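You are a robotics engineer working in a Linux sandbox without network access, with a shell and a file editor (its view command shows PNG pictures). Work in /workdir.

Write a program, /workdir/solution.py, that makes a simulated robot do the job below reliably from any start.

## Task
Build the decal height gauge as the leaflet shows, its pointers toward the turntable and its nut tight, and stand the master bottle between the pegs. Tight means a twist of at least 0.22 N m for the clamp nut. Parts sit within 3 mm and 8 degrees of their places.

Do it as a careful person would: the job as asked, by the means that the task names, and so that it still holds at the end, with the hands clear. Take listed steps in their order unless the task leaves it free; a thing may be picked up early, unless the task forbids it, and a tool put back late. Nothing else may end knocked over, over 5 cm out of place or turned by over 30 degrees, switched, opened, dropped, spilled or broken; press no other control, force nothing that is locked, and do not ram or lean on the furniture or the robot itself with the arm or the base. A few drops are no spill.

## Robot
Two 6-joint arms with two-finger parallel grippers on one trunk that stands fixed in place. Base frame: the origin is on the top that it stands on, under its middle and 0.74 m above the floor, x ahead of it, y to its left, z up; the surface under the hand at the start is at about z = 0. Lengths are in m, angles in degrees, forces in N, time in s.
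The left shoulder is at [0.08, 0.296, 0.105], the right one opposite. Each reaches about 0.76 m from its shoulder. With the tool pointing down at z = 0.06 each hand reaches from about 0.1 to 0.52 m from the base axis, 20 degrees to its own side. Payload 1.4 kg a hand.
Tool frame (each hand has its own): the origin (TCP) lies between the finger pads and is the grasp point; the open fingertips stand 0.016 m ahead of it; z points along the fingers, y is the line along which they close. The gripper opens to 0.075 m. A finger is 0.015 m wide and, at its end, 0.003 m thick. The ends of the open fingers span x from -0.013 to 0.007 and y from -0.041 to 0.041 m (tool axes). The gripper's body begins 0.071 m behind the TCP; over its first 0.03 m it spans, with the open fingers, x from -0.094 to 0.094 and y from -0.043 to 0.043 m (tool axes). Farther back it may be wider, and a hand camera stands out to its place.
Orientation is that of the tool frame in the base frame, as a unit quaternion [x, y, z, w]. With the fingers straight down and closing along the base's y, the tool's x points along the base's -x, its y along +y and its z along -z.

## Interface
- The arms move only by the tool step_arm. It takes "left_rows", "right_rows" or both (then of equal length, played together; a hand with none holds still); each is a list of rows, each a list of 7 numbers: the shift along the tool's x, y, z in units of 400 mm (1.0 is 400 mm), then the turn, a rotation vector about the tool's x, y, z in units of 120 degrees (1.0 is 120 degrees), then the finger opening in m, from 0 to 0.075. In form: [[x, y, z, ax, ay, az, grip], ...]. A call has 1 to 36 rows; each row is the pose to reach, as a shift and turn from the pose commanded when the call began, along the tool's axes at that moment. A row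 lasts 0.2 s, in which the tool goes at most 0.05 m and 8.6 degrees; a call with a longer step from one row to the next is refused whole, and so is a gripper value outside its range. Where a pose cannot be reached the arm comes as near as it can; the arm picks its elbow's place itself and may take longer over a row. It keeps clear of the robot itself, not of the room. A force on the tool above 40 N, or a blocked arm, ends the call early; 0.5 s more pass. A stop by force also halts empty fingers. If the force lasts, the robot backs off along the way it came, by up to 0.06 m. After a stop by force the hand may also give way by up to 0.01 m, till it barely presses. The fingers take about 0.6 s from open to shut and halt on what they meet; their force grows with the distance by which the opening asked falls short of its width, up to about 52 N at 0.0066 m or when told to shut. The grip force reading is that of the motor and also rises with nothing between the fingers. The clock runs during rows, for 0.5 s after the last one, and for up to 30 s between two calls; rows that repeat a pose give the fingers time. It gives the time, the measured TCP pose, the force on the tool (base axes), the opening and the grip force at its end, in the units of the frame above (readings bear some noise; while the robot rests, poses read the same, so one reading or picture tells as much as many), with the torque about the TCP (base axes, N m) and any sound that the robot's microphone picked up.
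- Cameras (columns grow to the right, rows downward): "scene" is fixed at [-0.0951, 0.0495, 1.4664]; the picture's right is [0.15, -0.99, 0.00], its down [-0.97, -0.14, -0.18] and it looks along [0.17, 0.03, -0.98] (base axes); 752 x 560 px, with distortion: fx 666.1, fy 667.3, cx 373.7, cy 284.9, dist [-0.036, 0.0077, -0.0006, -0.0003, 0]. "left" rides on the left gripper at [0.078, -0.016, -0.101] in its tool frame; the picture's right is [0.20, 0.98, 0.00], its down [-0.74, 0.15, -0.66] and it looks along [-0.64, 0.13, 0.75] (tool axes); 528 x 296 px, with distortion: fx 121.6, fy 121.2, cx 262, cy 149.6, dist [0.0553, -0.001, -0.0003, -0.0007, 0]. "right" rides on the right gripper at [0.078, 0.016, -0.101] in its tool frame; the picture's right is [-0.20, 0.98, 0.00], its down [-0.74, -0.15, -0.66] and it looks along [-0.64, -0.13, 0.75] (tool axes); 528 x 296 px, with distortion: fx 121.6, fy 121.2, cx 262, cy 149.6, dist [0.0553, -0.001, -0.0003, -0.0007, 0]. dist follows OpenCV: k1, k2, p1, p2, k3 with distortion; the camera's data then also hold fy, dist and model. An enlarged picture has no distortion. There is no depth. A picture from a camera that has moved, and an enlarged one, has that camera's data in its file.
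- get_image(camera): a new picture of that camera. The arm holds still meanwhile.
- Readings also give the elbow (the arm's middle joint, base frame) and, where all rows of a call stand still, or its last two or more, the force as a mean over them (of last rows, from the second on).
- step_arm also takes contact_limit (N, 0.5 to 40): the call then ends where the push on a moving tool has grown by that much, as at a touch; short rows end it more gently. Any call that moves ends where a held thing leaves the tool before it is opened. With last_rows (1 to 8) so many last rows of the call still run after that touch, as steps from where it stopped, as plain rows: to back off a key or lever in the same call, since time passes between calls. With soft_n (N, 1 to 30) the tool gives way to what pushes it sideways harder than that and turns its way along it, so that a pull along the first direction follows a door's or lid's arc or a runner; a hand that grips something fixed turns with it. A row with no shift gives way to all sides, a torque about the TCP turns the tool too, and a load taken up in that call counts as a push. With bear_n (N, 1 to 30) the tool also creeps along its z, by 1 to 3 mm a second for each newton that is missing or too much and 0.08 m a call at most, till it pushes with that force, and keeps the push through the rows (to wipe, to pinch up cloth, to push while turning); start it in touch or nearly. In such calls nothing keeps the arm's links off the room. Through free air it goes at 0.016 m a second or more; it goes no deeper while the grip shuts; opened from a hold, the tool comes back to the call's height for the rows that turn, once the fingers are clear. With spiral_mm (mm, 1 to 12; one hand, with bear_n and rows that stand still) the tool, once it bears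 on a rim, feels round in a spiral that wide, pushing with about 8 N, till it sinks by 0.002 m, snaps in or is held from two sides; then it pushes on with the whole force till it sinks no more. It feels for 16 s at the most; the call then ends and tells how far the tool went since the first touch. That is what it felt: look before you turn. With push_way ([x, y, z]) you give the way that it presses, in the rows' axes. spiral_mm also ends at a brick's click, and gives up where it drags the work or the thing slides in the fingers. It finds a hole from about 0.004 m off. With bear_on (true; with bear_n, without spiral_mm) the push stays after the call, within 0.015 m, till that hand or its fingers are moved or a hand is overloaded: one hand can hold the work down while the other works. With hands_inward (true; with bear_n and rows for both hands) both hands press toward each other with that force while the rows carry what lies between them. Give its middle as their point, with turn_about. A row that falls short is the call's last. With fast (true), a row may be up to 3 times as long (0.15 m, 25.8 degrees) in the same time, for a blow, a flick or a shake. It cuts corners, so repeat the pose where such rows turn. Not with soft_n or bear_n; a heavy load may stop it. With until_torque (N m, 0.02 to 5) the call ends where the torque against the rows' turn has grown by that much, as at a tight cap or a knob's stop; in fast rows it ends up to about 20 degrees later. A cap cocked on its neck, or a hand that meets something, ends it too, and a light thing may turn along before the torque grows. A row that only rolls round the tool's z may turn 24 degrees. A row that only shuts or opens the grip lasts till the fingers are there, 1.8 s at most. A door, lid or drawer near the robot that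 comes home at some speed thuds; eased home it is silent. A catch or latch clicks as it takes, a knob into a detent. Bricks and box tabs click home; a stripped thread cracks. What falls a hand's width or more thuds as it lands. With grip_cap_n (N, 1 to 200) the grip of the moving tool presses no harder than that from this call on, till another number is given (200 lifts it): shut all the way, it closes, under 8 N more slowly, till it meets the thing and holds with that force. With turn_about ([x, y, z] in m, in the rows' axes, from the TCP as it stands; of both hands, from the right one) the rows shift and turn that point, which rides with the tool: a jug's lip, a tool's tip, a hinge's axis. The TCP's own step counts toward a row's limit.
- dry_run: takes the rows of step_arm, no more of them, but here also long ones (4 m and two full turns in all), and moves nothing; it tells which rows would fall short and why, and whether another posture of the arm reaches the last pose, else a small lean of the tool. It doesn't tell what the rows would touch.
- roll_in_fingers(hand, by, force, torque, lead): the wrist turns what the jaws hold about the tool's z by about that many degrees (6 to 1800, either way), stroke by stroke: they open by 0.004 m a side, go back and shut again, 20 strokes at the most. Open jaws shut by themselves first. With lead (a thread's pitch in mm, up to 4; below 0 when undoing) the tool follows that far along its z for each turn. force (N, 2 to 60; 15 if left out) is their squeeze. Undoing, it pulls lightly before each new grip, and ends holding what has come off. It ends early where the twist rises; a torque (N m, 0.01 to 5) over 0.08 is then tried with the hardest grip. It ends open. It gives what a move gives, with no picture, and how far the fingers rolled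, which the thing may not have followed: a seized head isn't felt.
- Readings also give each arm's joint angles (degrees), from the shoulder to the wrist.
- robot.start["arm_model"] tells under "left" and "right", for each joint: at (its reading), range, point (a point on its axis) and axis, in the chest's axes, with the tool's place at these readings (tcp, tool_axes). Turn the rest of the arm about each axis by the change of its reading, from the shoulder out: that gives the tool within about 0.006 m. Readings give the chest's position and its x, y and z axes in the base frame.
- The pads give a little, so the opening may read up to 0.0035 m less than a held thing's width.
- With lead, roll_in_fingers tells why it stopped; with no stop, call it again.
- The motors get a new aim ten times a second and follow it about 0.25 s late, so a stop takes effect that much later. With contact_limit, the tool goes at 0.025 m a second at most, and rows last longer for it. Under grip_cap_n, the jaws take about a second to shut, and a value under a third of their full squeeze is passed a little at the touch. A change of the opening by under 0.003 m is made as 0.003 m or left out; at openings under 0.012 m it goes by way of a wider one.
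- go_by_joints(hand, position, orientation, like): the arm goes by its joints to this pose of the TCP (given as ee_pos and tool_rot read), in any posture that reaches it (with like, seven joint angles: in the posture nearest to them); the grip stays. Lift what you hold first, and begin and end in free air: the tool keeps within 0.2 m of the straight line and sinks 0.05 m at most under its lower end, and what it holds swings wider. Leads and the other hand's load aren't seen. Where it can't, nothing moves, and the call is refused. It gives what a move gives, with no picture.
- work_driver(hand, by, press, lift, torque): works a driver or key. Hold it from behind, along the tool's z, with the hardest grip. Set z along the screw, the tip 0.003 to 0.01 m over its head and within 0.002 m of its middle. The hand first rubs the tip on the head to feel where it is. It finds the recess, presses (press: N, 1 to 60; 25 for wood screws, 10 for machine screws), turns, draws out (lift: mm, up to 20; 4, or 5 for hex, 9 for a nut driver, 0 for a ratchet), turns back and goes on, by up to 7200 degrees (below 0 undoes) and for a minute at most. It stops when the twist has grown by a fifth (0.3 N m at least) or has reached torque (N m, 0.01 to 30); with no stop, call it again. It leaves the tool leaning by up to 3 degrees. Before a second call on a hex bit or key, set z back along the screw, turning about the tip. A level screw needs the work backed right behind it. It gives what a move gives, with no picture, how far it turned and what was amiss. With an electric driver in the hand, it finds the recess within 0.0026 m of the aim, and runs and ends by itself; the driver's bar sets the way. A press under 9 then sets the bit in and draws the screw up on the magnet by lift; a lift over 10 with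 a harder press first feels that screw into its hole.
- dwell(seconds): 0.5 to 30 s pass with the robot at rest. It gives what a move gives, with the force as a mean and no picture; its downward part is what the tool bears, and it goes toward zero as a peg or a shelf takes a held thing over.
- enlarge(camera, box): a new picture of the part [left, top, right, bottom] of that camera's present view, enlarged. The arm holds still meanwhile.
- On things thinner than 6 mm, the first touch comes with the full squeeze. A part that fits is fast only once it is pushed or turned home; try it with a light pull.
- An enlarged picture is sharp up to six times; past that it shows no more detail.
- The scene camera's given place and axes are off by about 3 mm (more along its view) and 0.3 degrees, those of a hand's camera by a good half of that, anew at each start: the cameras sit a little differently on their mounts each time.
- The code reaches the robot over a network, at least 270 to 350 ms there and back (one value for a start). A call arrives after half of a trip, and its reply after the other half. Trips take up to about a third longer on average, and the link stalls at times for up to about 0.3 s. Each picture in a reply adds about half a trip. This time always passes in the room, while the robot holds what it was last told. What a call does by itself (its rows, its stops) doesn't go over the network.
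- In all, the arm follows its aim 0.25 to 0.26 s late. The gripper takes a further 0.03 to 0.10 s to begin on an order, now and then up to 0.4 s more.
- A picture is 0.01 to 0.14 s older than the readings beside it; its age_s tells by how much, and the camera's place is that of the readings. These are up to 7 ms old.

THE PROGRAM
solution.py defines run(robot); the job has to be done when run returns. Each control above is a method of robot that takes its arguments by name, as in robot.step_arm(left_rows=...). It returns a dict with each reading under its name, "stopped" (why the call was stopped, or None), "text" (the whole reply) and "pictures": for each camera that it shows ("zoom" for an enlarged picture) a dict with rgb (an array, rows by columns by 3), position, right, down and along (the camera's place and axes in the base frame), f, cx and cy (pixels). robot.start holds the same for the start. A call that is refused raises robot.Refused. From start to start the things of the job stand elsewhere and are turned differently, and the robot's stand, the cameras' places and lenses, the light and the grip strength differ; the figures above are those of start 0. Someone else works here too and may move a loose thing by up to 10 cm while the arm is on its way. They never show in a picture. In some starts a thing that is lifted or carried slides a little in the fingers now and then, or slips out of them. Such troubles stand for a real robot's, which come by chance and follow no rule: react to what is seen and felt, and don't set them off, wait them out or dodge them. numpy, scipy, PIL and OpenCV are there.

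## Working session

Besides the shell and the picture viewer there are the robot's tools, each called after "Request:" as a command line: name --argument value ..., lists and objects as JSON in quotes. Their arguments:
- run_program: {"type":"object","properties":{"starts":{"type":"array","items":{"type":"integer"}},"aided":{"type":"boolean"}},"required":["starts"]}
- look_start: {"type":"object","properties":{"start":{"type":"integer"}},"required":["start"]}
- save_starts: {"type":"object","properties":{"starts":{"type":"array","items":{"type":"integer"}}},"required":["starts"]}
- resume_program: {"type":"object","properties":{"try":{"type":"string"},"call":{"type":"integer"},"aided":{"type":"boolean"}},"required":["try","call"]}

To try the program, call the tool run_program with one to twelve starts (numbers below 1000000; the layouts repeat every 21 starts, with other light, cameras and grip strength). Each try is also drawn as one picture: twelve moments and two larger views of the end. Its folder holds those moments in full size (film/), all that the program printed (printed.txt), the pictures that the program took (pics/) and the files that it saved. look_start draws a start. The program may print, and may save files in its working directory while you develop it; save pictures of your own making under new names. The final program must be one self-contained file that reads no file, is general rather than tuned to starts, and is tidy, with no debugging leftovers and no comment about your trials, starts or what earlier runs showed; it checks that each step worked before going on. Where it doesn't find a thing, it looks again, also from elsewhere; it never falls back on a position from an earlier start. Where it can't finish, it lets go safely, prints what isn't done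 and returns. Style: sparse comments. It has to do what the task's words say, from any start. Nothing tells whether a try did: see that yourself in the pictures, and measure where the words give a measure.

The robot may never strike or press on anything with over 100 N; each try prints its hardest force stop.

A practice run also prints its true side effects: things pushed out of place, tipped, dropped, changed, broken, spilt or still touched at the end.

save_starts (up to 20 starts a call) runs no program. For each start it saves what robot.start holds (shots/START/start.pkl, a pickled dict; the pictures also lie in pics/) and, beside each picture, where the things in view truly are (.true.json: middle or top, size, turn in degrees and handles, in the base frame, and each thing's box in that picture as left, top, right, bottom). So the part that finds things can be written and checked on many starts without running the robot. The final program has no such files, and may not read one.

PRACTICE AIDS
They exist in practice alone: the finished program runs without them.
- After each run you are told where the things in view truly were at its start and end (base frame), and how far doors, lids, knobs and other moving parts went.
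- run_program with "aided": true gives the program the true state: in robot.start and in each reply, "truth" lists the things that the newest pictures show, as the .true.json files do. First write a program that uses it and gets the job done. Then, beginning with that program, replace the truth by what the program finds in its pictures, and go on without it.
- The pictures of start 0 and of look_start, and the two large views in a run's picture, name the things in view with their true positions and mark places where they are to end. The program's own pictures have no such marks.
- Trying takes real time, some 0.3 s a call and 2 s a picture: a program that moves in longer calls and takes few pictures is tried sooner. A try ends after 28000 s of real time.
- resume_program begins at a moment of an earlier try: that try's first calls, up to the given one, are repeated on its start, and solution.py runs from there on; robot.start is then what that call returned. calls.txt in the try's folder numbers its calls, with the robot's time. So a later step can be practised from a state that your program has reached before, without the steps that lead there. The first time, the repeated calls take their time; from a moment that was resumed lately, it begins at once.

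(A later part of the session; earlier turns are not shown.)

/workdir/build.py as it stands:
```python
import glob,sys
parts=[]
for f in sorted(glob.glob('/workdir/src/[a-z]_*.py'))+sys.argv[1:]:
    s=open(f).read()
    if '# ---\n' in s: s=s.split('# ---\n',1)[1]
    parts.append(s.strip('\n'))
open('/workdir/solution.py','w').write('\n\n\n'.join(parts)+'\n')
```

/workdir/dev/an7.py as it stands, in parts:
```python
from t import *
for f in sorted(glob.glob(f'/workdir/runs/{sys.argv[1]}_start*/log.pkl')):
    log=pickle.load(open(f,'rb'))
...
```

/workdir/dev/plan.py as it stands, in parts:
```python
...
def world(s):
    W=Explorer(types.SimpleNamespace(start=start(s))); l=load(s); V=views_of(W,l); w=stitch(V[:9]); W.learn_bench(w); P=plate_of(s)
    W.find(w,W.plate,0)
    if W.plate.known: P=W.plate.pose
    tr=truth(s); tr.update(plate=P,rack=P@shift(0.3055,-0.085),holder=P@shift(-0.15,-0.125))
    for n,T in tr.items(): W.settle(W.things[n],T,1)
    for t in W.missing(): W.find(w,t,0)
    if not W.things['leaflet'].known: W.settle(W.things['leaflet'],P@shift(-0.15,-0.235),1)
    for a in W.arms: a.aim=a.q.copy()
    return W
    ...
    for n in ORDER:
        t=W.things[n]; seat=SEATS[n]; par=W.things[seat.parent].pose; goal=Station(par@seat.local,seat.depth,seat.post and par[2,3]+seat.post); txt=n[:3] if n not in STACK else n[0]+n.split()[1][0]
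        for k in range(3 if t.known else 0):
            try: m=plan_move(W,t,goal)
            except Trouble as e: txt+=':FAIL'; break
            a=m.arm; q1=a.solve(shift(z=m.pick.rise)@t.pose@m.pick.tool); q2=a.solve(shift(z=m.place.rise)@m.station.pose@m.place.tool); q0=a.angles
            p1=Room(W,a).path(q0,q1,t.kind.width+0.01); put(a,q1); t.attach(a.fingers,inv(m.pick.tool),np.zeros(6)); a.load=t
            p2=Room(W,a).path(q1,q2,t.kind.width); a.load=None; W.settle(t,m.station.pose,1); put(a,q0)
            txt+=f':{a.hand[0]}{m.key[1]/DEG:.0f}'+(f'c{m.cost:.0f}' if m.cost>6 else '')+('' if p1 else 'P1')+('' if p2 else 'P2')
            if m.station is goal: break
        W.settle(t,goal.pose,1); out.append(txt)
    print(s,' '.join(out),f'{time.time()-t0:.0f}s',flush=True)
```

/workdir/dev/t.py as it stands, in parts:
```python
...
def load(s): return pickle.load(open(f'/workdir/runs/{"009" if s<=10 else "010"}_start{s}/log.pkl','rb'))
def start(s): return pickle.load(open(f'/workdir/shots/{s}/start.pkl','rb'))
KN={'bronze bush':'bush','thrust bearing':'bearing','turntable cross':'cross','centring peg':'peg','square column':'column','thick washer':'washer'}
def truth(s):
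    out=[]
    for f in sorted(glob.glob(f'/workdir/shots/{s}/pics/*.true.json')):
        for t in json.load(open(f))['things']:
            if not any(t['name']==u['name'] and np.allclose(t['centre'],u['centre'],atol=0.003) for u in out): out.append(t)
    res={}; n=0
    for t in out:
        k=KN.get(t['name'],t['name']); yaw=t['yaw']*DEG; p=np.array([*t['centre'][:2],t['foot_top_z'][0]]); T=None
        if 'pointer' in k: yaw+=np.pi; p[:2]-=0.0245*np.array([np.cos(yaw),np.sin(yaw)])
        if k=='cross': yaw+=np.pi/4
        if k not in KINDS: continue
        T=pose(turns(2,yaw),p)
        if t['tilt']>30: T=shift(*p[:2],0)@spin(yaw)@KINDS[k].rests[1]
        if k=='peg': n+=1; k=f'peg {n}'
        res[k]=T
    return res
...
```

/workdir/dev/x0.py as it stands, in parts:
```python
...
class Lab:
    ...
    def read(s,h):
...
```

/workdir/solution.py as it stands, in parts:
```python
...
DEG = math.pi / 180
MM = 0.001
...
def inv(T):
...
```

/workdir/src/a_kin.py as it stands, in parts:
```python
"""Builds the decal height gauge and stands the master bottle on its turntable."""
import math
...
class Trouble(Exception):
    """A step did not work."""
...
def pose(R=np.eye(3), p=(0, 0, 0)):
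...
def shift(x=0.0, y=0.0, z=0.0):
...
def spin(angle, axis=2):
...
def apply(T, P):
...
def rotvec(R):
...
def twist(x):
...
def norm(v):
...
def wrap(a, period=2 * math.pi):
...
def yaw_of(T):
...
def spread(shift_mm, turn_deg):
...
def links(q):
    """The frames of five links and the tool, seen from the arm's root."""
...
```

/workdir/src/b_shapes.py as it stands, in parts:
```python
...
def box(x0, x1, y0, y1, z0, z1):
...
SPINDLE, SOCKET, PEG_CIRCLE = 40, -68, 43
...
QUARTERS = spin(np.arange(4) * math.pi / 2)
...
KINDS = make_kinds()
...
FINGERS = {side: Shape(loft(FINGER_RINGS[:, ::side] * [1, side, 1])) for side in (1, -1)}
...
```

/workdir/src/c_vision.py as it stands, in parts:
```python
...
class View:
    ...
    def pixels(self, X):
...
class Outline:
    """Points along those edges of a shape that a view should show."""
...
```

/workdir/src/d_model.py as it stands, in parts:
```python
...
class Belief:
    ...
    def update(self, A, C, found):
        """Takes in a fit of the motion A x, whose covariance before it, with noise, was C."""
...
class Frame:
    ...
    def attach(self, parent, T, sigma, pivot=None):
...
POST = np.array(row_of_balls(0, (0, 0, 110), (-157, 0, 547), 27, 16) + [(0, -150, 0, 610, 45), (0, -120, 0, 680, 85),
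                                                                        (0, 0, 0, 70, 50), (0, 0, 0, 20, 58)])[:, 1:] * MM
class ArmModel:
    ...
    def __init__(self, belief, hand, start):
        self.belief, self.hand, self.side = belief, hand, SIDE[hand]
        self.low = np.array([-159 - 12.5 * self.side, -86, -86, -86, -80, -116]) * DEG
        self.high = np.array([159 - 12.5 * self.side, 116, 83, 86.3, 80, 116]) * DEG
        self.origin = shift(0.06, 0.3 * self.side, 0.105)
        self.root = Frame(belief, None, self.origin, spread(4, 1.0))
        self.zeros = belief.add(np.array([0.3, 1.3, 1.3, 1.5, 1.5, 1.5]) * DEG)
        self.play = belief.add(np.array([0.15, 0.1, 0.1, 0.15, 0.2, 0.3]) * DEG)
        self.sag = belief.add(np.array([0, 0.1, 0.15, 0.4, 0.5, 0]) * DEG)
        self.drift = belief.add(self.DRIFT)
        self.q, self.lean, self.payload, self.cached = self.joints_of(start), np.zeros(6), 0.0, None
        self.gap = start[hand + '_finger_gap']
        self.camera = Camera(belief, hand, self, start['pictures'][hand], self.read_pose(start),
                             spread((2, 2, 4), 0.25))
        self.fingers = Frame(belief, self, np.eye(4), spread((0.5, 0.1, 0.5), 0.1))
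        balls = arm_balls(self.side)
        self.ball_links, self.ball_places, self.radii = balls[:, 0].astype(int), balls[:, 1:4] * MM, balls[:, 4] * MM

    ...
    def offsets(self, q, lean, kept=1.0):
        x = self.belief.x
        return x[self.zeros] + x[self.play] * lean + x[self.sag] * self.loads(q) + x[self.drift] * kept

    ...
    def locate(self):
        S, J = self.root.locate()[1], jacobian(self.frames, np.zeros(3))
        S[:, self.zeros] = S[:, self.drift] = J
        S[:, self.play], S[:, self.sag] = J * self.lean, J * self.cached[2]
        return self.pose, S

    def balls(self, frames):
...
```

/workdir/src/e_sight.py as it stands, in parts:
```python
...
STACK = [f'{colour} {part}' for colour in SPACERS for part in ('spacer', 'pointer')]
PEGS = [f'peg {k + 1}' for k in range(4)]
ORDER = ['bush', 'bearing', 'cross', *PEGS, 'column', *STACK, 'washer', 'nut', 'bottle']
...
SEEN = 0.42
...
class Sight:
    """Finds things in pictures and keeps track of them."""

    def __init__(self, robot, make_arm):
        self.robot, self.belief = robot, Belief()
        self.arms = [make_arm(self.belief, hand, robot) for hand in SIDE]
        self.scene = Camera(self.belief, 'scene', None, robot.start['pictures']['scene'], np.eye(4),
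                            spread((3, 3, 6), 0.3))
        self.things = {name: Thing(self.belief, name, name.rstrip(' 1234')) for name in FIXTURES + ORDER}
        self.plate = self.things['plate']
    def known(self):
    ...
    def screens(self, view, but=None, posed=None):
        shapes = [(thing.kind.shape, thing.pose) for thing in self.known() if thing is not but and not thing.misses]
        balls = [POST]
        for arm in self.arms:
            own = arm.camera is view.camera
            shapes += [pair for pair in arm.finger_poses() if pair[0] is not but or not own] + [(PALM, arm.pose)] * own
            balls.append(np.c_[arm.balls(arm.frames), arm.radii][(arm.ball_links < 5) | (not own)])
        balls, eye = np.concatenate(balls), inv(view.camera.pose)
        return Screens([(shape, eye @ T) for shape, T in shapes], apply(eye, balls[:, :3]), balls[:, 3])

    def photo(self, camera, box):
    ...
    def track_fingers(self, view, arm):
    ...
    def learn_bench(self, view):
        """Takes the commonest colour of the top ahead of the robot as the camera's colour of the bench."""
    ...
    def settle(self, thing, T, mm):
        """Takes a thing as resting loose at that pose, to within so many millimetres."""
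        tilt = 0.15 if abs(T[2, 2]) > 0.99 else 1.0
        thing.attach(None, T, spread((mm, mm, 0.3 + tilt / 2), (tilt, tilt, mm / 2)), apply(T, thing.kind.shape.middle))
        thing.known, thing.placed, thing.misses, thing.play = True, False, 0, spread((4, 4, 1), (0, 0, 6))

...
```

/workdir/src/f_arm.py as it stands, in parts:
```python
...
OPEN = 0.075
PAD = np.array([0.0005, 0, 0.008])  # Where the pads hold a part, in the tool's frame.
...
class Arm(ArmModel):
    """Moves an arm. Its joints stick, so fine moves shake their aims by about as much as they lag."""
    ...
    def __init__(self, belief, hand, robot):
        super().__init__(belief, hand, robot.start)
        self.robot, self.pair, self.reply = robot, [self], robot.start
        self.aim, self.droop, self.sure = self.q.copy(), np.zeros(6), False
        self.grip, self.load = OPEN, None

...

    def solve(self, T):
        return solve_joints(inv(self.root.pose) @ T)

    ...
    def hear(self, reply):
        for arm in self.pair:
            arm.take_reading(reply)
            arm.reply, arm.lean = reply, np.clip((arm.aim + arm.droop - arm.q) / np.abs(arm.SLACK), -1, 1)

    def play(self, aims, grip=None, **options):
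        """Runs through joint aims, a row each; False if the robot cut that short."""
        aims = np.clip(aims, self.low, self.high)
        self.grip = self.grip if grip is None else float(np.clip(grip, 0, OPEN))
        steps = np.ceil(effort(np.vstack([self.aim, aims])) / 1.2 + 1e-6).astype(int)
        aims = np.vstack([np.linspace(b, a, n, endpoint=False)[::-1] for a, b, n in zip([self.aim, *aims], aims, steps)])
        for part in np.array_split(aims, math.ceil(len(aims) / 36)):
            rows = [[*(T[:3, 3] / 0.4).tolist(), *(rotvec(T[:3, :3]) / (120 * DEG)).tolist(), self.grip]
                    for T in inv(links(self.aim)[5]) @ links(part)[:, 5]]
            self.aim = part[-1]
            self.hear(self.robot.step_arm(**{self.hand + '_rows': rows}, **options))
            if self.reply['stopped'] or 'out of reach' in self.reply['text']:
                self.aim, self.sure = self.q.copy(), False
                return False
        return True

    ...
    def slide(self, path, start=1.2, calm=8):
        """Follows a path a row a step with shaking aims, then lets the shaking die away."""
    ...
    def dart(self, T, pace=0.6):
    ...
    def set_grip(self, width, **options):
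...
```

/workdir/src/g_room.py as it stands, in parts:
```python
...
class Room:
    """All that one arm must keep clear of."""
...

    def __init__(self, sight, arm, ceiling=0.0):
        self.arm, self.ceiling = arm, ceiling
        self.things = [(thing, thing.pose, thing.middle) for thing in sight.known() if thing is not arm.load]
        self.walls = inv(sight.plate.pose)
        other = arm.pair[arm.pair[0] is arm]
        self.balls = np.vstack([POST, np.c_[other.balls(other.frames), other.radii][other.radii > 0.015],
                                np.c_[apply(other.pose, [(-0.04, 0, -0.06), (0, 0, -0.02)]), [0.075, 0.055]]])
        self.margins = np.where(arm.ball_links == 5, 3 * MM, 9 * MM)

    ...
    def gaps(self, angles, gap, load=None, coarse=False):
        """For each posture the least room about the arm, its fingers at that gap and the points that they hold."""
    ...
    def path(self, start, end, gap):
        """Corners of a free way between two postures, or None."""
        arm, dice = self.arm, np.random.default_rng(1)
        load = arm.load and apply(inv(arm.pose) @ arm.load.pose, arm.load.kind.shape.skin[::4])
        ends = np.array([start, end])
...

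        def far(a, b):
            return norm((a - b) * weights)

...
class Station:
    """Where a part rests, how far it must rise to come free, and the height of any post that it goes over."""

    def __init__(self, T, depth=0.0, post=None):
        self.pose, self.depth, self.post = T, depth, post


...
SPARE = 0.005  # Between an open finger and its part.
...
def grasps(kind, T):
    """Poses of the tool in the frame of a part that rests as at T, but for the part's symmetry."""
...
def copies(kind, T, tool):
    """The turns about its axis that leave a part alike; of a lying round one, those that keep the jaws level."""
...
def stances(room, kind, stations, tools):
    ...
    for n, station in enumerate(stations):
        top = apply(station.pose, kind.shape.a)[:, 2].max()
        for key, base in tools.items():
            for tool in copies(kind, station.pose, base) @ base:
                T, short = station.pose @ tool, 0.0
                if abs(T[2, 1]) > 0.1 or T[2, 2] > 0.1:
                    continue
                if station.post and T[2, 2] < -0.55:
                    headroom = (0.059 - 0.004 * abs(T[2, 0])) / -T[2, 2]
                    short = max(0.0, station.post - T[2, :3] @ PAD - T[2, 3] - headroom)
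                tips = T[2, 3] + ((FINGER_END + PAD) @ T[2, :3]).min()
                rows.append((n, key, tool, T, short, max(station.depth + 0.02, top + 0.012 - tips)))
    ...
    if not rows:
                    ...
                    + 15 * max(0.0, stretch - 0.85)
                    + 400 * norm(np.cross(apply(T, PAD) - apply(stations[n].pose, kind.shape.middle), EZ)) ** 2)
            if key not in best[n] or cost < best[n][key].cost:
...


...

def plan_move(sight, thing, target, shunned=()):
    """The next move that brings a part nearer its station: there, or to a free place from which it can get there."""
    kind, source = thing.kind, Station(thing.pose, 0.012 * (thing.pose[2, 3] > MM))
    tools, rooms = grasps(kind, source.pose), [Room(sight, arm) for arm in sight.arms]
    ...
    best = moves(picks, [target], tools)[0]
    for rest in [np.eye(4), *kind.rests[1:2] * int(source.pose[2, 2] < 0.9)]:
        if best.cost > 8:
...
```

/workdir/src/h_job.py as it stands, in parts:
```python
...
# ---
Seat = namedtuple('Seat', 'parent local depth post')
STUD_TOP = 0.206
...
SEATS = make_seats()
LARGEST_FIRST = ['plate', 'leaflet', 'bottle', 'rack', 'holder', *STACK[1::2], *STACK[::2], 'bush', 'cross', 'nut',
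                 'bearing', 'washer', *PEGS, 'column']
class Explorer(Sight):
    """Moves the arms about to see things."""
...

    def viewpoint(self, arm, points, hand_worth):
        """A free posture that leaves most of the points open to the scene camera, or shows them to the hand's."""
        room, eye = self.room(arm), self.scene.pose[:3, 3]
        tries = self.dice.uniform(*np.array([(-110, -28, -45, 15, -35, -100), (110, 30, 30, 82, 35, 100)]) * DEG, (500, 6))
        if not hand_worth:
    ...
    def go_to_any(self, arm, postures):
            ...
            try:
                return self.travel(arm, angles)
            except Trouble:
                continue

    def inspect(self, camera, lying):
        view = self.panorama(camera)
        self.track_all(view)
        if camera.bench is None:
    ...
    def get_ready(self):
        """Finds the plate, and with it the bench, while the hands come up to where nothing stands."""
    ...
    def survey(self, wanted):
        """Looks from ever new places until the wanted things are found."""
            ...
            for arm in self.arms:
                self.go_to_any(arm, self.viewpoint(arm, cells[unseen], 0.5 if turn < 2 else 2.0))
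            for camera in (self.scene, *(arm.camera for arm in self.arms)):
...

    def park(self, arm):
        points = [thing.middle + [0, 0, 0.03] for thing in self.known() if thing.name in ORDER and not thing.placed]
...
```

```bash
cd /workdir; python - <<'E'
s=open('src/g_room.py').read()
s=s.replace('''    """Where a part rests, how far it must rise to come free, and the height of any post that it goes over."""

    def __init__(self, T, depth=0.0, post=None):
        self.pose, self.depth, self.post = T, depth, post
''','''    """Where a part rests, on what, how far it must rise to come free, and whether it is threaded on the column."""

    def __init__(self, local, parent=None, depth=0.0, threaded=False):
        self.local, self.parent, self.depth, self.threaded = local, parent, depth, threaded

    def at(self, height):
        return (self.parent.pose if self.parent else np.eye(4)) @ shift(z=height) @ self.local

    def height_of(self, T):
        return float((self.at(1) - self.at(0))[:3, 3] @ (T - self.at(0))[:3, 3])
''')
s=s.replace('''        top = apply(station.pose, kind.shape.a)[:, 2].max()
        for key, base in tools.items():
            for tool in copies(kind, station.pose, base) @ base:
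                T, short = station.pose @ tool, 0.0
                if abs(T[2, 1]) > 0.1 or T[2, 2] > 0.1:
                    continue
                if station.post and T[2, 2] < -0.55:
                    headroom = (0.059 - 0.004 * abs(T[2, 0])) / -T[2, 2]
                    short = max(0.0, station.post - T[2, :3] @ PAD - T[2, 3] - headroom)
''','''        rest = station.at(0)
        top = apply(rest, kind.shape.a)[:, 2].max()
        for key, base in tools.items():
            for tool in copies(kind, rest, base) @ base:
                T, short = rest @ tool, 0.0
                if abs(T[2, 1]) > 0.1 or T[2, 2] > 0.1:
                    continue
                if station.threaded and T[2, 2] < -0.45:
                    palm = apply(tool, (0, 0, -0.059))
                    headroom = palm[2] + (palm[:2] @ tool[:2, 2] + 0.004 * abs(T[2, 0])) / T[2, 2] - 0.008
                    short = max(0.0, station.depth - headroom)
''')
s=s.replace("apply(stations[n].pose, kind.shape.middle)","apply(stations[n].at(0), kind.shape.middle)")
s=s.replace("Station(thing.pose, 0.012 * (thing.pose[2, 3] > MM))","source")
s=s.replace('''def plan_move(sight, thing, target, shunned=()):''','''def plan_move(sight, thing, source, target, shunned=()):''')
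s=s.replace('''    kind, source = thing.kind, source
    tools, rooms = grasps(kind, source.pose), [Room(sight, arm) for arm in sight.arms]''','''    kind, lying = thing.kind, source.at(0)[2, 2] < 0.9
    tools, rooms = grasps(kind, source.at(0)), [Room(sight, arm, alone=True) for arm in sight.arms]''')
s=s.replace("[np.eye(4), *kind.rests[1:2] * int(source.pose[2, 2] < 0.9)]","kind.rests[:2 if lying else 1]")
s=s.replace("def __init__(self, sight, arm, ceiling=0.0):","def __init__(self, sight, arm, ceiling=0.0, alone=False):")
s=s.replace('''        other = arm.pair[arm.pair[0] is arm]
        self.balls = np.vstack([POST, np.c_[other.balls(other.frames), other.radii][other.radii > 0.015],
                                np.c_[apply(other.pose, [(-0.04, 0, -0.06), (0, 0, -0.02)]), [0.075, 0.055]]])
''','''        self.balls = POST if alone else np.vstack([POST, arm.other.hull(arm.other.frames)])
''')
s=s.replace("arm.load.kind.shape.skin[::4])","arm.load.kind.shape.skin[::1 if arm.load.kind.height > 0.1 else 4])")
open('src/g_room.py','w').write(s)

s=open('src/f_arm.py').read()
s=s.replace("self.robot, self.pair, self.reply = robot, [self], robot.start","self.robot, self.other, self.reply = robot, None, robot.start")
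s=s.replace("self.grip, self.load = OPEN, None","self.grip, self.load, self.parked = OPEN, None, False")
s=s.replace("for arm in self.pair:","for arm in self, self.other:")
s=s.replace('''    def solve(self, T):''','''    def hull(self, frames):
        """Balls that the other arm keeps clear of: centres and radii."""
        return np.vstack([np.c_[self.balls(frames), self.radii][self.radii > 0.015],
                          np.c_[apply(frames[5], [(-0.04, 0, -0.06), (0, 0, -0.02)]), [0.075, 0.055]]])

    def solve(self, T):''')
s=s.replace("        aims = np.clip(aims, self.low, self.high)\n","        aims, self.parked = np.clip(aims, self.low, self.high), False\n")
open('src/f_arm.py','w').write(s)

s=open('src/h_job.py').read()
a=s.index("Seat = namedtuple"); b=s.index("LARGEST_FIRST =")
s=s[:a]+s[b:]
s=s.replace('''        for arm in self.arms:
            arm.pair = self.arms
''','''        self.arms[0].other, self.arms[1].other = self.arms[::-1]
''')
s=s.replace('''    def viewpoint(self, arm, points, hand_worth):
        """A free posture that leaves most of the points open to the scene camera, or shows them to the hand's."""
        room, eye = self.room(arm), self.scene.pose[:3, 3]
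''','''    def viewpoint(self, room, points, hand_worth):
        """Free postures that leave most of the points open to the scene camera, or show them to the hand's."""
        arm, eye = room.arm, self.scene.pose[:3, 3]
''')
s=s.replace("self.viewpoint(arm, cells[unseen]","self.viewpoint(self.room(arm), cells[unseen]")
s=s[:s.index("    def park(self, arm):")]+'''    def park(self, arm, postures=()):
        """Takes an arm out of the scene camera's way and out of that of the other arm in these postures."""
        room = self.room(arm)
        for angles in postures:
            room.balls = np.vstack([room.balls, arm.other.hull(arm.other.root.pose @ links(angles))])
        if arm.parked and room.gaps(arm.angles[None], OPEN, None, True)[0] > 0.02:
            return
        points = [thing.middle + [0, 0, 0.03] for thing in self.known() if thing.name in ORDER and not thing.placed]
        points += list(apply(self.plate.pose, [(x, 0, z) for x in (-0.07, 0.04) for z in (0.04, 0.1, 0.16, 0.22)]))
        arm.parked = self.go_to_any(arm, self.viewpoint(room, np.array(points), 0))

    def glance(self, camera, point, radius):
        """A picture of all within the radius of a point."""
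        X = apply(inv(camera.pose), point)
        zoom = camera.size[1] / camera.focal[1] / 2 * max(X[2], 0) ** 2 / norm(X) / radius
        return self.photo(camera, camera.box(point, np.clip(zoom, 1.25, 6)))

    def look(self, arm, focus, point, radius):
        view = self.glance(arm.camera, point, radius)
        self.track_fingers(view, arm)
        return self.track_all(view, focus)

    def look_for(self, thing, near):
        """Searches about a place for a thing that is not where it was."""
        thing.known, point = False, np.array([*near[:2], 0.02])
        for camera in (self.scene, *(arm.camera for arm in self.arms)):
            X = apply(inv(camera.pose), point)
            if camera is self.scene or norm(X) < min(0.45, 1.6 * X[2]):
                view = self.glance(camera, point, 0.13 + thing.kind.shape.radius)
                self.track_all(view)
                if camera.bench is None:
                    self.learn_bench(view)
                if camera.bench is not None and self.find(view, thing, 0.6, near[:2], 0.14):
                    return

    def catch_up(self):
        """Finds the things again that the last pictures have missed; tells whether there were any."""
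        moved_things = [thing for thing in self.known() if thing.misses]
        for thing in moved_things:
            self.look_for(thing, thing.middle)
        return bool(moved_things)
'''
s=s.replace('''            try:
                return self.travel(arm, angles)
            except Trouble:
                continue
''','''            try:
                self.travel(arm, angles)
                return True
            except Trouble:
                continue
        return False
''')
open('src/h_job.py','w').write(s)

s=open('src/e_sight.py').read()
s=s.replace('''        thing.attach(None, T, spread((mm, mm, 0.3 + tilt / 2), (tilt, tilt, mm / 2)), apply(T, thing.kind.shape.middle))''','''        yaw = mm / 2 if thing.kind.folds or abs(T[2, 2]) < 0.9 else 0
        thing.attach(None, T, spread((mm, mm, 0.3 + tilt / 2), (tilt, tilt, yaw)), apply(T, thing.kind.shape.middle))''')
s=s.replace("spread((4, 4, 1), (0, 0, 6))","spread((4, 4, 1), (0, 0, 6 * bool(yaw)))")
open('src/e_sight.py','w').write(s)
E
cat > src/i_build.py <<'E'
from h_job import *
# ---
STUD_TOP, SQUARE_TOP = 0.206, 0.179  # Above the column's foot.
HOVER = 0.004


class Builder(Explorer):
    """Takes the parts to their seats."""

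    def __init__(self, robot):
        super().__init__(robot)
        plate, cross, column, spindle = self.plate, self.things['cross'], self.things['column'], shift(SPINDLE * MM)
        self.seats = {'bush': Station(spindle @ shift(z=0.01), plate, 0.022),
                      'bearing': Station(spindle @ shift(z=0.01), plate, 0.022),
                      'cross': Station(spindle @ shift(z=0.021) @ spin(45 * DEG), plate, 0.011),
                      'column': Station(shift(SOCKET * MM, 0, 0.012), plate, 0.019),
                      'bottle': Station(shift(z=0.014), cross, 0.016)}
        for name, turn in zip(PEGS, QUARTERS):
            self.seats[name] = Station(turn @ shift(PEG_CIRCLE * MM, 0, 0.003), cross, 0.011)
        z = 0.024
        for name in STACK + ['washer', 'nut']:
            self.seats[name] = Station(shift(z=z), column, STUD_TOP - z, True)
            z += KINDS[name].height

    @staticmethod
    def holds(arm, thing):
        return -4.5 * MM < arm.gap - thing.kind.width < 2.5 * MM

    @staticmethod
    def tool_for(arm, T):
        """The pose of the tool that brings what it holds to T."""
        return T @ inv(arm.load.pose) @ arm.pose

    def take_hold(self, arm, thing, tool):
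        """Closed jaws centre a part and square it up; they leave how far in it sits and its pitch as they were."""
        planned, felt = inv(tool), inv(arm.fingers.pose) @ thing.pose
        at = apply(tool, PAD)
        off = (apply(felt, at) - PAD) * [1, 0, 1]
        pitch = rotvec(felt[:3, :3] @ tool[:3, :3])[1]
        held = shift(*PAD + off) @ spin(pitch, 1) @ shift(*-PAD) @ planned
        thing.attach(arm.fingers, held, spread((0.8, 0.2, 0.8), (0.4, 1.0, 0.4)), PAD)
        thing.play, arm.load = spread((4, 0.3, 4), (1, 6, 1)), thing

    def pick(self, thing, move):
        arm, stance, width = move.arm, move.pick, thing.kind.width

        def grasp(height=0.0):
            return shift(z=height) @ thing.pose @ stance.tool @ inv(arm.fingers.local)

        self.travel(arm, arm.solve(grasp(stance.rise)), width + 2 * SPARE)
        was, spot = thing.pose, apply(grasp(), PAD)
        seen = [self.look(arm, [thing], spot, radius)[0] for radius in (0.1, 0.02 + min(thing.kind.shape.radius, 0.04))]
        thing.misses = int(not any(seen))
        if self.catch_up() or norm(apply(thing.pose @ inv(was), spot) - spot) > 0.012:
            return False
        if norm((arm.pose - grasp(stance.rise))[:2, 3]) > 2 * MM:
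            arm.glide(grasp(stance.rise))
        for attempt in range(3):
            if not arm.glide(grasp(), 0.035):
                raise Trouble(f'the hand met something beside the {thing.name}')
            self.look(arm, [thing], apply(grasp(), PAD), 0.012 + min(thing.kind.shape.radius, 0.04))
            miss = inv(grasp() @ shift(*PAD)) @ arm.pose @ shift(*PAD)
            if norm(miss[:3, 3]) < 1.2 * MM and norm(rotvec(miss[:3, :3])) < 2 * DEG:
                break
        before = arm.pose
        arm.set_grip(0.0)
        if not self.holds(arm, thing):
            arm.set_grip(width + 2 * SPARE)
            raise Trouble(f'the fingers did not close on the {thing.name}')
        self.take_hold(arm, thing, stance.tool)
        if not arm.glide(shift(z=stance.rise) @ before, 0.04) or not self.holds(arm, thing):
            raise Trouble(f'the {thing.name} did not come up')
        return True

    def line_up(self, arm, station, turn):
        """Brings the held part right over the mouth of its station."""
        thing, height = arm.load, station.depth + HOVER
        focus = [thing] + [station.parent] * (station.parent not in (None, self.plate))
        for attempt in range(6):
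            foot = station.at(height)[:3, 3]
            size = min(thing.kind.shape.radius, 0.045) + 0.014 + 0.15 * (thing.kind.height > 0.1)
            middle = foot + [0, 0, 0.3 * thing.kind.height * (thing.kind.height > 0.1)]
            self.look(arm, focus, middle, 0.11 if attempt == 0 else size)
            if thing.kind.height > 0.1 and station.parent:
                self.look(arm, focus, foot, 0.04 + thing.kind.shape.high[0])
            miss = inv(station.at(height) @ turn) @ thing.pose
            off, askew = norm(miss[:3, 3] * [1, 1, 0.3]), norm(rotvec(miss[:3, :3]))
            if attempt and off < (0.5 + 0.15 * attempt + 2 * (station.parent is None)) * MM and askew < 1.5 * DEG:
                return
            if not arm.glide(self.tool_for(arm, station.at(height) @ turn), 0.035) or not self.holds(arm, thing):
                raise Trouble(f'the {thing.name} could not be lined up')

    def sink(self, arm, station, turn, height):
        """Lowers the held part to a height over its seat, working it about if it catches; tells whether it got there."""
        thing = arm.load
        for radius in (0, 1.5 * MM, 3 * MM):
            if radius:
                circle = [station.at(height) @ turn @ twist([radius * math.cos(a), radius * math.sin(a), 0, 0, 0, 25 * radius * math.sin(2 * a)])
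                          for a in np.arange(16) * math.pi / 8]
                arm.slide(arm.solve(self.tool_for(arm, np.array(circle))), calm=0)
            done = arm.glide(self.tool_for(arm, station.at(height) @ turn), 0.03, free=False)
            if not self.holds(arm, thing):
                raise Trouble(f'the {thing.name} left the fingers')
            if not done or station.height_of(thing.pose) < max(height + 2.5 * MM, 1.8 * MM):
                return done
        return False

    def insert(self, move, turn):
        arm, station = move.arm, move.station
        end = move.place.short or -1.5 * MM
        mouths = [station.depth, station.depth - STUD_TOP + SQUARE_TOP][:1 + station.threaded]
        for attempt in range(3):
            self.line_up(arm, station, turn)
            if all(self.sink(arm, station, turn, height) for height in [h - 0.006 for h in mouths if h - 0.008 > end] + [end]):
                return
            arm.glide(shift(z=station.depth + HOVER - station.height_of(arm.load.pose)) @ arm.pose, 0.03, free=False)
        raise Trouble(f'the {arm.load.name} does not go home')

    def release(self, move, turn):
        arm, station, thing = move.arm, move.station, move.arm.load
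        T = thing.pose
        arm.set_grip(thing.kind.width + 2 * SPARE)
        arm.load = None
        if station.parent:
            thing.attach(station.parent, station.local @ turn, spread((0.5, 0.5, 2), (0.7, 0.7, 3 * bool(thing.kind.folds))))
            thing.play = spread((1, 1, 6), (3, 3, 5 * bool(thing.kind.folds)))
        else:
            self.settle(thing, shift(*(T - station.local @ turn)[:2, 3]) @ station.local @ turn, 2)

    def place(self, move):
        arm, station, thing = move.arm, move.station, move.arm.load
        turn = move.place.tool @ inv(move.pick.tool)
        self.travel(arm, arm.solve(self.tool_for(arm, station.at(move.place.rise) @ turn)))
        self.insert(move, turn)
        self.release(move, turn)
        size = min(thing.kind.shape.radius, 0.05) + 0.02
        seen = self.look(arm, [thing], station.at(0.01)[:3, 3], size)
        arm.dart(shift(z=move.place.rise - move.place.short) @ arm.pose, 0.4)
        if station.parent:
            seen += self.look(arm, [thing], station.at(0.01)[:3, 3], size)
            if not any(seen) or station.height_of(thing.pose) > 2 * MM:
                raise Trouble(f'the {thing.name} is not on its seat')
            thing.attach(station.parent, shift(z=-station.height_of(thing.pose)) @ thing.local,
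                         spread((0.3, 0.3, 0.15), (0.2, 0.2, 1.5 * bool(thing.kind.folds))))
            thing.placed, thing.play = True, spread(0.3, (0.5, 0.5, 4 * bool(thing.kind.folds)))

    def fit_part(self, thing):
        shunned = []
        for attempt in range(5):
            if not thing.known:
                self.survey([thing])
            if not thing.known:
                raise Trouble(f'the {thing.name} is nowhere to be seen')
            self.track_all(self.glance(self.scene, thing.middle, 0.2))
            self.catch_up()
            if not thing.known:
                continue
            source = Station(thing.pose, None, 0.012 * (thing.pose[2, 3] > MM))
            move = plan_move(self, thing, source, self.seats[thing.name], shunned)
            ends = source.at(move.pick.rise) @ move.pick.tool, move.station.at(move.place.rise) @ move.place.tool
            self.park(move.arm.other, np.linspace(*move.arm.solve(np.array(ends)), 4))
            droop = move.arm.droop.copy()
            if self.pick(thing, move):
                self.place(move)
                move.arm.droop = droop
            if thing.placed:
                return
        raise Trouble(f'the {thing.name} could not be fitted')

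    def build(self):
        if not self.plate.known:
            self.get_ready()
            self.survey([self.things[name] for name in ORDER + ['leaflet']])
        for name in ORDER:
            if not self.things[name].placed:
                self.fit_part(self.things[name])
E
cat > dev/w.py <<'E'
import os, pickle, glob, time, traceback, types
STOP = 'nut'
KN = {'bronze bush': 'bush', 'thrust bearing': 'bearing', 'turntable cross': 'cross', 'centring peg': 'peg', 'square column': 'column',
      'thick washer': 'washer', 'clamp nut': 'nut', 'master bottle': 'bottle'}
np.set_printoptions(precision=1, suppress=True, linewidth=200)


class Spy:
    def __init__(self, robot):
        self.r, self.start, self.Refused, self.n, self.t, self.truth = robot, robot.start, robot.Refused, 0, robot.start['time_s'], None

    def __getattr__(self, name):
        def call(**kw):
            self.n += 1
            r = getattr(self.r, name)(**kw)
            self.t = r.get('time_s', self.t)
            if r.get('pictures'): self.truth = r.get('truth')
            odd = [l for l in r['text'].split('\n') if 'sound' in l.lower() or 'reach' in l or 'heard' in l]
            if r.get('stopped') or odd: LOG('  !!', name, r.get('stopped'), odd)
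            return r
        return call


def LOG(*a):
    with open('log.txt', 'a') as f: print(f'{SPY.n:4d} {SPY.t:6.1f}', *a, file=f)


def overlay(W, view):
    im = np.ascontiguousarray(view.rgb[..., ::-1]); eye = inv(view.camera.pose)
    for t in W.known():
        f = view.cache.get(t.name)
        if f is None: continue
        o = Outline(view, t.kind.shape, eye @ t.pose, W.screens(view, t))
        for p in view.pixels(apply(eye @ t.pose, o.P))[::2]:
            cv2.circle(im, tuple(np.round(p * 16).astype(int).tolist()), 6, (0, 255, 255) if f.score >= SEEN else (0, 0, 255), -1, cv2.LINE_AA, 4)
    return im


class Dev(Builder):
    def frames(self):
        out = {'scene': self.scene, **self.things}
        for a in self.arms: out.update({a.hand + 'root': a.root, a.hand + 'cam': a.camera, a.hand + 'fing': a.fingers, a.hand: a})
        return out

    def save(self, tag):
        F = self.frames(); names = {id(v): k for k, v in F.items()}; st = {}
        for k, f in F.items():
            d = {n: v for n, v in vars(f).items() if n not in ('belief', 'robot', 'other', 'kind', 'cached', 'camera', 'fingers', 'root', 'reply')}
            for n in ('parent', 'load'):
                if d.get(n) is not None: d[n] = names[id(d[n])]
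            st[k] = d
        start = {k: v for k, v in self.first.items() if k != 'pictures'}
        start['pictures'] = {k: {**p, 'rgb': p['rgb'].shape} for k, p in self.first['pictures'].items()}
        pickle.dump(dict(st=st, x=self.belief.x, P=self.belief.P.astype(np.float64), start=start, n=SPY.n), open(f'ck_{SPY.n:04d}_{tag.replace(" ", "_")}.pkl', 'wb'))

    def restore(self, ck):
        F = self.frames(); self.belief.x, self.belief.P = ck['x'], ck['P']
        for k, d in ck['st'].items():
            for n, v in d.items():
                if n in ('low', 'high', 'ball_links', 'ball_places', 'radii'): continue
                setattr(F[k], n, F[v] if n in ('parent', 'load') and v is not None else v)

    def true_pose(self, thing):
        best = None
        for t in SPY.truth or ():
            if KN.get(t['name'], t['name']) == thing.name.rstrip(' 1234'):
                yaw = t['yaw'] * DEG; p = np.array([*t['centre'][:2], t['foot_top_z'][0]])
                if 'pointer' in thing.name: yaw += np.pi; p[:2] -= 0.0245 * np.array([np.cos(yaw), np.sin(yaw)])
                if thing.name == 'cross': yaw += np.pi / 4
                if best is None or norm(p - thing.pose[:3, 3]) < norm(best[0] - thing.pose[:3, 3]): best = p, yaw, t['tilt']
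        return best

    def track_all(self, view, focus=()):
        t0 = time.process_time(); out = super().track_all(view, focus); txt = []
        for t in self.known():
            f = view.cache.get(t.name)
            if f is not None and (t in focus or t is self.plate or (f.score < SEEN and f.share > 0.5)):
                tp = self.true_pose(t); e = ''
                if tp is not None and t in focus: e = f' e={(t.pose[:3, 3] - tp[0]) * 1000}' + (f'y{wrap(yaw_of(t.pose) - tp[1], 2 * np.pi / t.kind.folds) / DEG:.1f}' if t.kind.folds else '') + f't{tp[2]:.0f}'
                txt.append(f'{t.name} {f.score:.2f}/{f.share:.1f}{e}')
        fs = [view.cache[s].score for s in FINGERS.values() if view.cache.get(s)]
        LOG(f'    see {view.camera.name} z{view.f / view.camera.focal[0]:.1f}', '; '.join(txt), f'fing {np.round(fs, 2).tolist()}' if fs else '', f'{time.process_time() - t0:.1f}s')
        os.makedirs('ov', exist_ok=True); cv2.imwrite(f'ov/{SPY.n:04d}.jpg', overlay(self, view), [1, 88])
        return out

    def find(self, view, thing, *a):
        ok = super().find(view, thing, *a)
        if ok: LOG('    found', thing.name, thing.pose[:3, 3] * 1000, f'up {thing.pose[2, 2]:.1f}')
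        return ok

    def fit_part(self, thing):
        self.save(thing.name); LOG('==', thing.name)
        if thing.name == STOP: raise Trouble('dev stop')
        return super().fit_part(thing)

    def pick(self, thing, move):
        LOG(f' pick {move.arm.hand} grip {move.key[0]} tilt {move.key[1] / DEG:.0f} cost {move.cost:.1f} short {move.place.short * 1000:.0f}', 'relay' * (move.station.parent is None))
        return super().pick(thing, move)

    def take_hold(self, arm, thing, tool):
        super().take_hold(arm, thing, tool); d = thing.local @ tool
        LOG(f'  held gap {arm.gap * 1000:.1f} off', (apply(d, PAD) - PAD) * 1000, rotvec(d[:3, :3]) / DEG)

    def sink(self, arm, station, turn, height):
        m = inv(station.at(0) @ turn) @ arm.load.pose; ok = super().sink(arm, station, turn, height); n = inv(station.at(0) @ turn) @ arm.load.pose
        LOG(f'  sink to {height * 1000:.1f}: from', m[:3, 3] * 1000, rotvec(m[:3, :3]) / DEG, 'got', n[:3, 3] * 1000, rotvec(n[:3, :3]) / DEG, ok, 'F', arm.reply[arm.hand + '_force'])
        return ok

    def travel(self, arm, angles, grip=None):
        t0 = time.process_time()
        super().travel(arm, angles, grip); LOG(f'  travel {arm.hand}', arm.q / DEG, f'{time.process_time() - t0:.1f}s')


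_glide = Arm.glide
def glide(self, T, speed=0.05, free=True):
    ok = _glide(self, T, speed, free); d = inv(T) @ self.pose
    if free: LOG('   glide err', (self.pose - T)[:3, 3] * 1000, f'{norm(rotvec(d[:3, :3])) / DEG:.1f} droop', self.droop / DEG)
    return ok
Arm.glide = glide


def run(robot):
    global SPY
    SPY = Spy(robot); ck = None
    if os.path.exists('/workdir/resume.txt') and robot.start['time_s'] > 0:
        ck = pickle.load(open(glob.glob('/workdir/runs/' + open('/workdir/resume.txt').read().strip())[0], 'rb'))
        for p in ck['start']['pictures'].values(): p['rgb'] = np.zeros(p['rgb'], np.uint8)
        SPY.start, SPY.n = ck['start'], ck['n']
    W = Dev(SPY); W.first = SPY.start
    if ck: W.restore(ck)
    try:
        W.build()
    except Exception as e:
        LOG(traceback.format_exc()); print(repr(e))
    W.save('end')
E
python - <<'E'
s=open('/workdir/dev/plan.py').read()
s=s.replace("W=Explorer(","W=Builder(").replace("seat=SEATS[n]; par=W.things[seat.parent].pose; goal=Station(par@seat.local,seat.depth,seat.post and par[2,3]+seat.post);","goal=W.seats[n];")
s=s.replace("plan_move(W,t,goal)","plan_move(W,t,Station(t.pose,None,0.012*(t.pose[2,3]>MM)),goal)").replace("m.station.pose","m.station.at(0)").replace("goal.pose","goal.at(0)")
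s=s.replace("+('' if p1 else 'P1')","+(f's{m.place.short*1000:.0f}' if m.place.short else '')+('' if p1 else 'P1')")
open('/workdir/dev/plan.py','w').write(s)
E
cd dev; export OMP_NUM_THREADS=1 OPENBLAS_NUM_THREADS=1; python plan.py 0 13; cd ..; python build.py dev/w.py; python -c "import solution"; cat shots/0/pics/000_scene.true.json | head -c 900
```

```text
0 bus:l10 bea:l10 cro:l10 peg:l10 peg:l10 peg:l10 peg:l20 col:l47 ys:r47s84 yp:l35s71 gs:l47s50 gp:r47s28 os:l47 op:r47 ps:l35 pp:l35 was:l28 nut:l35 bot 5s
13 bus:l0 bea:l10 cro:l10 peg:l20 peg:l20 peg:l10 peg:l20 col:l35 ys:l47s84 yp:l35s71 gs:l47s50 gp:l35s31 os:l47 op:l35 ps:l35 pp:l35 was:l35 nut:l35 bot:l35 7s
{"time_s": 0.0, "things": [{"name": "bronze bush", "centre": [0.125, 0.001, 0.011], "size": [0.02, 0.02, 0.022], "yaw": -69.0, "tilt": 0, "foot_top_z": [0.0, 0.022], "box": [407, 301, 417, 311]}, {"name": "thrust bearing", "centre": [0.291, 0.355, 0.006], "size": [0.044, 0.044, 0.011], "yaw": -179.0, "tilt": 0, "foot_top_z": [0.0, 0.011]}, {"name": "turntable cross", "centre": [0.193, 0.535, 0.007], "size": [0.093, 0.093, 0.014], "yaw": -11.0, "tilt": 0, "foot_top_z": [0.0, 0.014], "box": [157, 218, 206, 266]}, {"name": "centring peg", "centre": [0.38, 0.553, 0.017], "size": [0.014, 0.014, 0.027], "yaw": -90.0, "tilt": 0, "foot_top_z": [0.003, 0.03], "box": [185, 157, 193, 164]}, {"name": "centring peg", "centre": [0.38, 0.508, 0.017], "size": [0.014, 0.014, 0.027], "yaw": -90.0, "tilt": 0, "foot_top_z": [0.003, 0.03], "box": [204, 159, 212, 167]}, {"name": "centring peg", "centre": [0.3
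```

Request:
run_program --starts '[13]' --aided true

```text
start 13: the program ran to its end; ended at 5 s after 9 calls; force stops 0; side effects: none; picture: runs/013_start13/film.png
truly, at the start (base frame, m): bronze bush middle [0.209, 0.357, 0.011], turned -165.0 degrees; thrust bearing middle [0.248, 0.425, 0.006], turned -18.0 degrees; turntable cross middle [0.181, 0.619, 0.007], turned 122.0 degrees; centring peg middle [0.38, 0.603, 0.017], turned -90.0 degrees; centring peg middle [0.38, 0.558, 0.017], turned -90.0 degrees; centring peg middle [0.38, 0.513, 0.017], turned -90.0 degrees; centring peg middle [0.352, 0.404, 0.014], turned -121.0 degrees; square column middle [0.176, 0.098, 0.103], turned -170.0 degrees; yellow spacer middle [0.322, -0.174, 0.008], turned 46.0 degrees; yellow pointer middle [0.285, -0.016, 0.006], turned -170.0 degrees; green spacer middle [0.49, 0.102, 0.014], turned -57.0 degrees; green pointer middle [0.267, -0.121, 0.006], turned -172.0 degrees; orange spacer middle [0.425, -0.143, 0.023], turned 39.0 degrees; orange pointer middle [0.323, 0.062, 0.006], turned -121.0 degrees; purple spacer middle [0.475, 0.054, 0.01], turned -85.0 degrees; purple pointer middle [0.325, -0.069, 0.006], turned -180.0 degrees
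truly, at the end (base frame, m): bronze bush middle [0.209, 0.357, 0.011], turned -165.0 degrees; thrust bearing middle [0.248, 0.425, 0.006], turned -18.0 degrees; turntable cross middle [0.181, 0.619, 0.007], turned 122.0 degrees; centring peg middle [0.38, 0.603, 0.017], turned -90.0 degrees; centring peg middle [0.38, 0.558, 0.017], turned -90.0 degrees; centring peg middle [0.38, 0.513, 0.017], turned -90.0 degrees; centring peg middle [0.352, 0.404, 0.014], turned -121.0 degrees; square column middle [0.176, 0.098, 0.103], turned -170.0 degrees; yellow spacer middle [0.322, -0.174, 0.008], turned 46.0 degrees; yellow pointer middle [0.285, -0.016, 0.006], turned -170.0 degrees; green spacer middle [0.49, 0.102, 0.014], turned -57.0 degrees; green pointer middle [0.267, -0.121, 0.006], turned -172.0 degrees; orange spacer middle [0.425, -0.143, 0.023], turned 39.0 degrees; orange pointer middle [0.323, 0.062, 0.006], turned -121.0 degrees; purple spacer middle [0.475, 0.054, 0.01], turned -85.0 degrees; purple pointer middle [0.325, -0.069, 0.006], turned -180.0 degrees
TypeError("'slice' object is not callable")
```

```bash
cd /workdir; sed -i 's/self\.play = belief.add/self.backlash = belief.add/; s/x\[self\.play\]/x[self.backlash]/; s/S\[:, self\.play\]/S[:, self.backlash]/' src/d_model.py; grep -n "play" src/d_model.py; cat runs/013_start13/log.txt; python build.py dev/w.py
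```

```text
64:        self.misses, self.play, self.vague = 0, np.zeros(6), 4 * MM * (name == 'leaflet')
126:    """An arm as it truly stands: its readings, corrected for its mounting, joint offsets, play and sag."""
   9    0.0     see scene z2.6   0.0s
   9    0.0     found plate [294.4 231.6  -0. ] up 1.0
   9    0.0     found leaflet [530.8 104.5   0. ] up 1.0
   9    0.0     found bottle [458.3 327.   -0. ] up 1.0
   9    0.0     found rack [379.9 535.3  -0. ] up 1.0
   9    0.0     found holder [419.3  80.1  -0. ] up 1.0
   9    0.0     found yellow pointer [260.  -20.4  -0. ] up 1.0
   9    0.0     found green pointer [ 240.8 -123.2   -0. ] up 1.0
   9    0.0     found orange pointer [308.5  41.5  -0. ] up 1.0
   9    0.0     found purple pointer [298.2 -68.4  -0. ] up 1.0
   9    0.0     found yellow spacer [ 320.1 -174.     0. ] up 1.0
   9    0.0     found green spacer [488.8 102.4  -0. ] up 1.0
   9    0.0     found orange spacer [ 423.1 -142.4   -0. ] up 1.0
   9    0.0     found purple spacer [473.5  53.7  -0. ] up 1.0
   9    0.0     found bush [207.5 358.2  -0. ] up 1.0
   9    0.0     found nut [407.  -37.6  -0. ] up 1.0
   9    0.0     found bearing [246.1 425.4  -0. ] up 1.0
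   9    0.0     found washer [411.7 178.7  -0. ] up 1.0
   9    0.0     found peg 1 [379.2 603.6   3. ] up 1.0
   9    0.0     found peg 2 [350.6 404.8  -0. ] up 1.0
   9    0.0     found peg 3 [379.2 558.5   3. ] up 1.0
   9    0.0     found peg 4 [379.  513.5   3. ] up 1.0
   9    0.0     found column [174.8  98.3   0. ] up 1.0
   9    0.0 Traceback (most recent call last):
  File "solution.py", line 1900, in run
    W.build()
    ~~~~~~~^^
  File "solution.py", line 1762, in build
    self.get_ready()
    ~~~~~~~~~~~~~~^^
  File "solution.py", line 1523, in get_ready
    self.raise_hand(arm, 0.31)
    ~~~~~~~~~~~~~~~^^^^^^^^^^^
  File "solution.py", line 1457, in raise_hand
    arm.play(paced(np.array(path), 0.7))
    ~~~~~~~~^^^^^^^^^^^^^^^^^^^^^^^^^^^^
TypeError: 'slice' object is not callable
```

Request:
run_program --starts '[13]' --aided true

```text
start 13: the program ran to its end; ended at 213 s after 111 calls; force stops 0; side effects: none; picture: runs/014_start13/film.png
truly, at the start (base frame, m): bronze bush middle [0.209, 0.357, 0.011], turned -165.0 degrees; thrust bearing middle [0.248, 0.425, 0.006], turned -18.0 degrees; turntable cross middle [0.181, 0.619, 0.007], turned 122.0 degrees; centring peg middle [0.38, 0.603, 0.017], turned -90.0 degrees; centring peg middle [0.38, 0.558, 0.017], turned -90.0 degrees; centring peg middle [0.38, 0.513, 0.017], turned -90.0 degrees; centring peg middle [0.352, 0.404, 0.014], turned -121.0 degrees; square column middle [0.176, 0.098, 0.103], turned -170.0 degrees; yellow spacer middle [0.322, -0.174, 0.008], turned 46.0 degrees; yellow pointer middle [0.285, -0.016, 0.006], turned -170.0 degrees; green spacer middle [0.49, 0.102, 0.014], turned -57.0 degrees; green pointer middle [0.267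, -0.121, 0.006], turned -172.0 degrees; orange spacer middle [0.425, -0.143, 0.023], turned 39.0 degrees; orange pointer middle [0.323, 0.062, 0.006], turned -121.0 degrees; purple spacer middle [0.475, 0.054, 0.01], turned -85.0 degrees; purple pointer middle [0.325, -0.069, 0.006], turned -180.0 degrees
truly, at the end (base frame, m): bronze bush middle [0.295, 0.27, 0.023], turned 134.0 degrees; thrust bearing middle [0.296, 0.27, 0.018], turned -47.0 degrees; turntable cross middle [0.184, 0.641, 0.007], turned 118.0 degrees; centring peg middle [0.38, 0.603, 0.017], turned -90.0 degrees; centring peg middle [0.38, 0.558, 0.017], turned -90.0 degrees; centring peg middle [0.38, 0.513, 0.017], turned -90.0 degrees; centring peg middle [0.352, 0.404, 0.014], turned -121.0 degrees; square column middle [0.176, 0.098, 0.103], turned -170.0 degrees; yellow spacer middle [0.322, -0.174, 0.008], turned 46.0 degrees; yellow pointer middle [0.285, -0.016, 0.006], turned -170.0 degrees; green spacer middle [0.49, 0.102, 0.014], turned -57.0 degrees; green pointer middle [0.267, -0.121, 0.006], turned -172.0 degrees; orange spacer middle [0.425, -0.143, 0.023], turned 39.0 degrees; orange pointer middle [0.323, 0.062, 0.006], turned -121.0 degrees; purple spacer middle [0.475, 0.054, 0.01], turned -85.0 degrees; purple pointer middle [0.325, -0.069, 0.006], turned -180.0 degrees
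Trouble('the left arm was stopped on its way')
```

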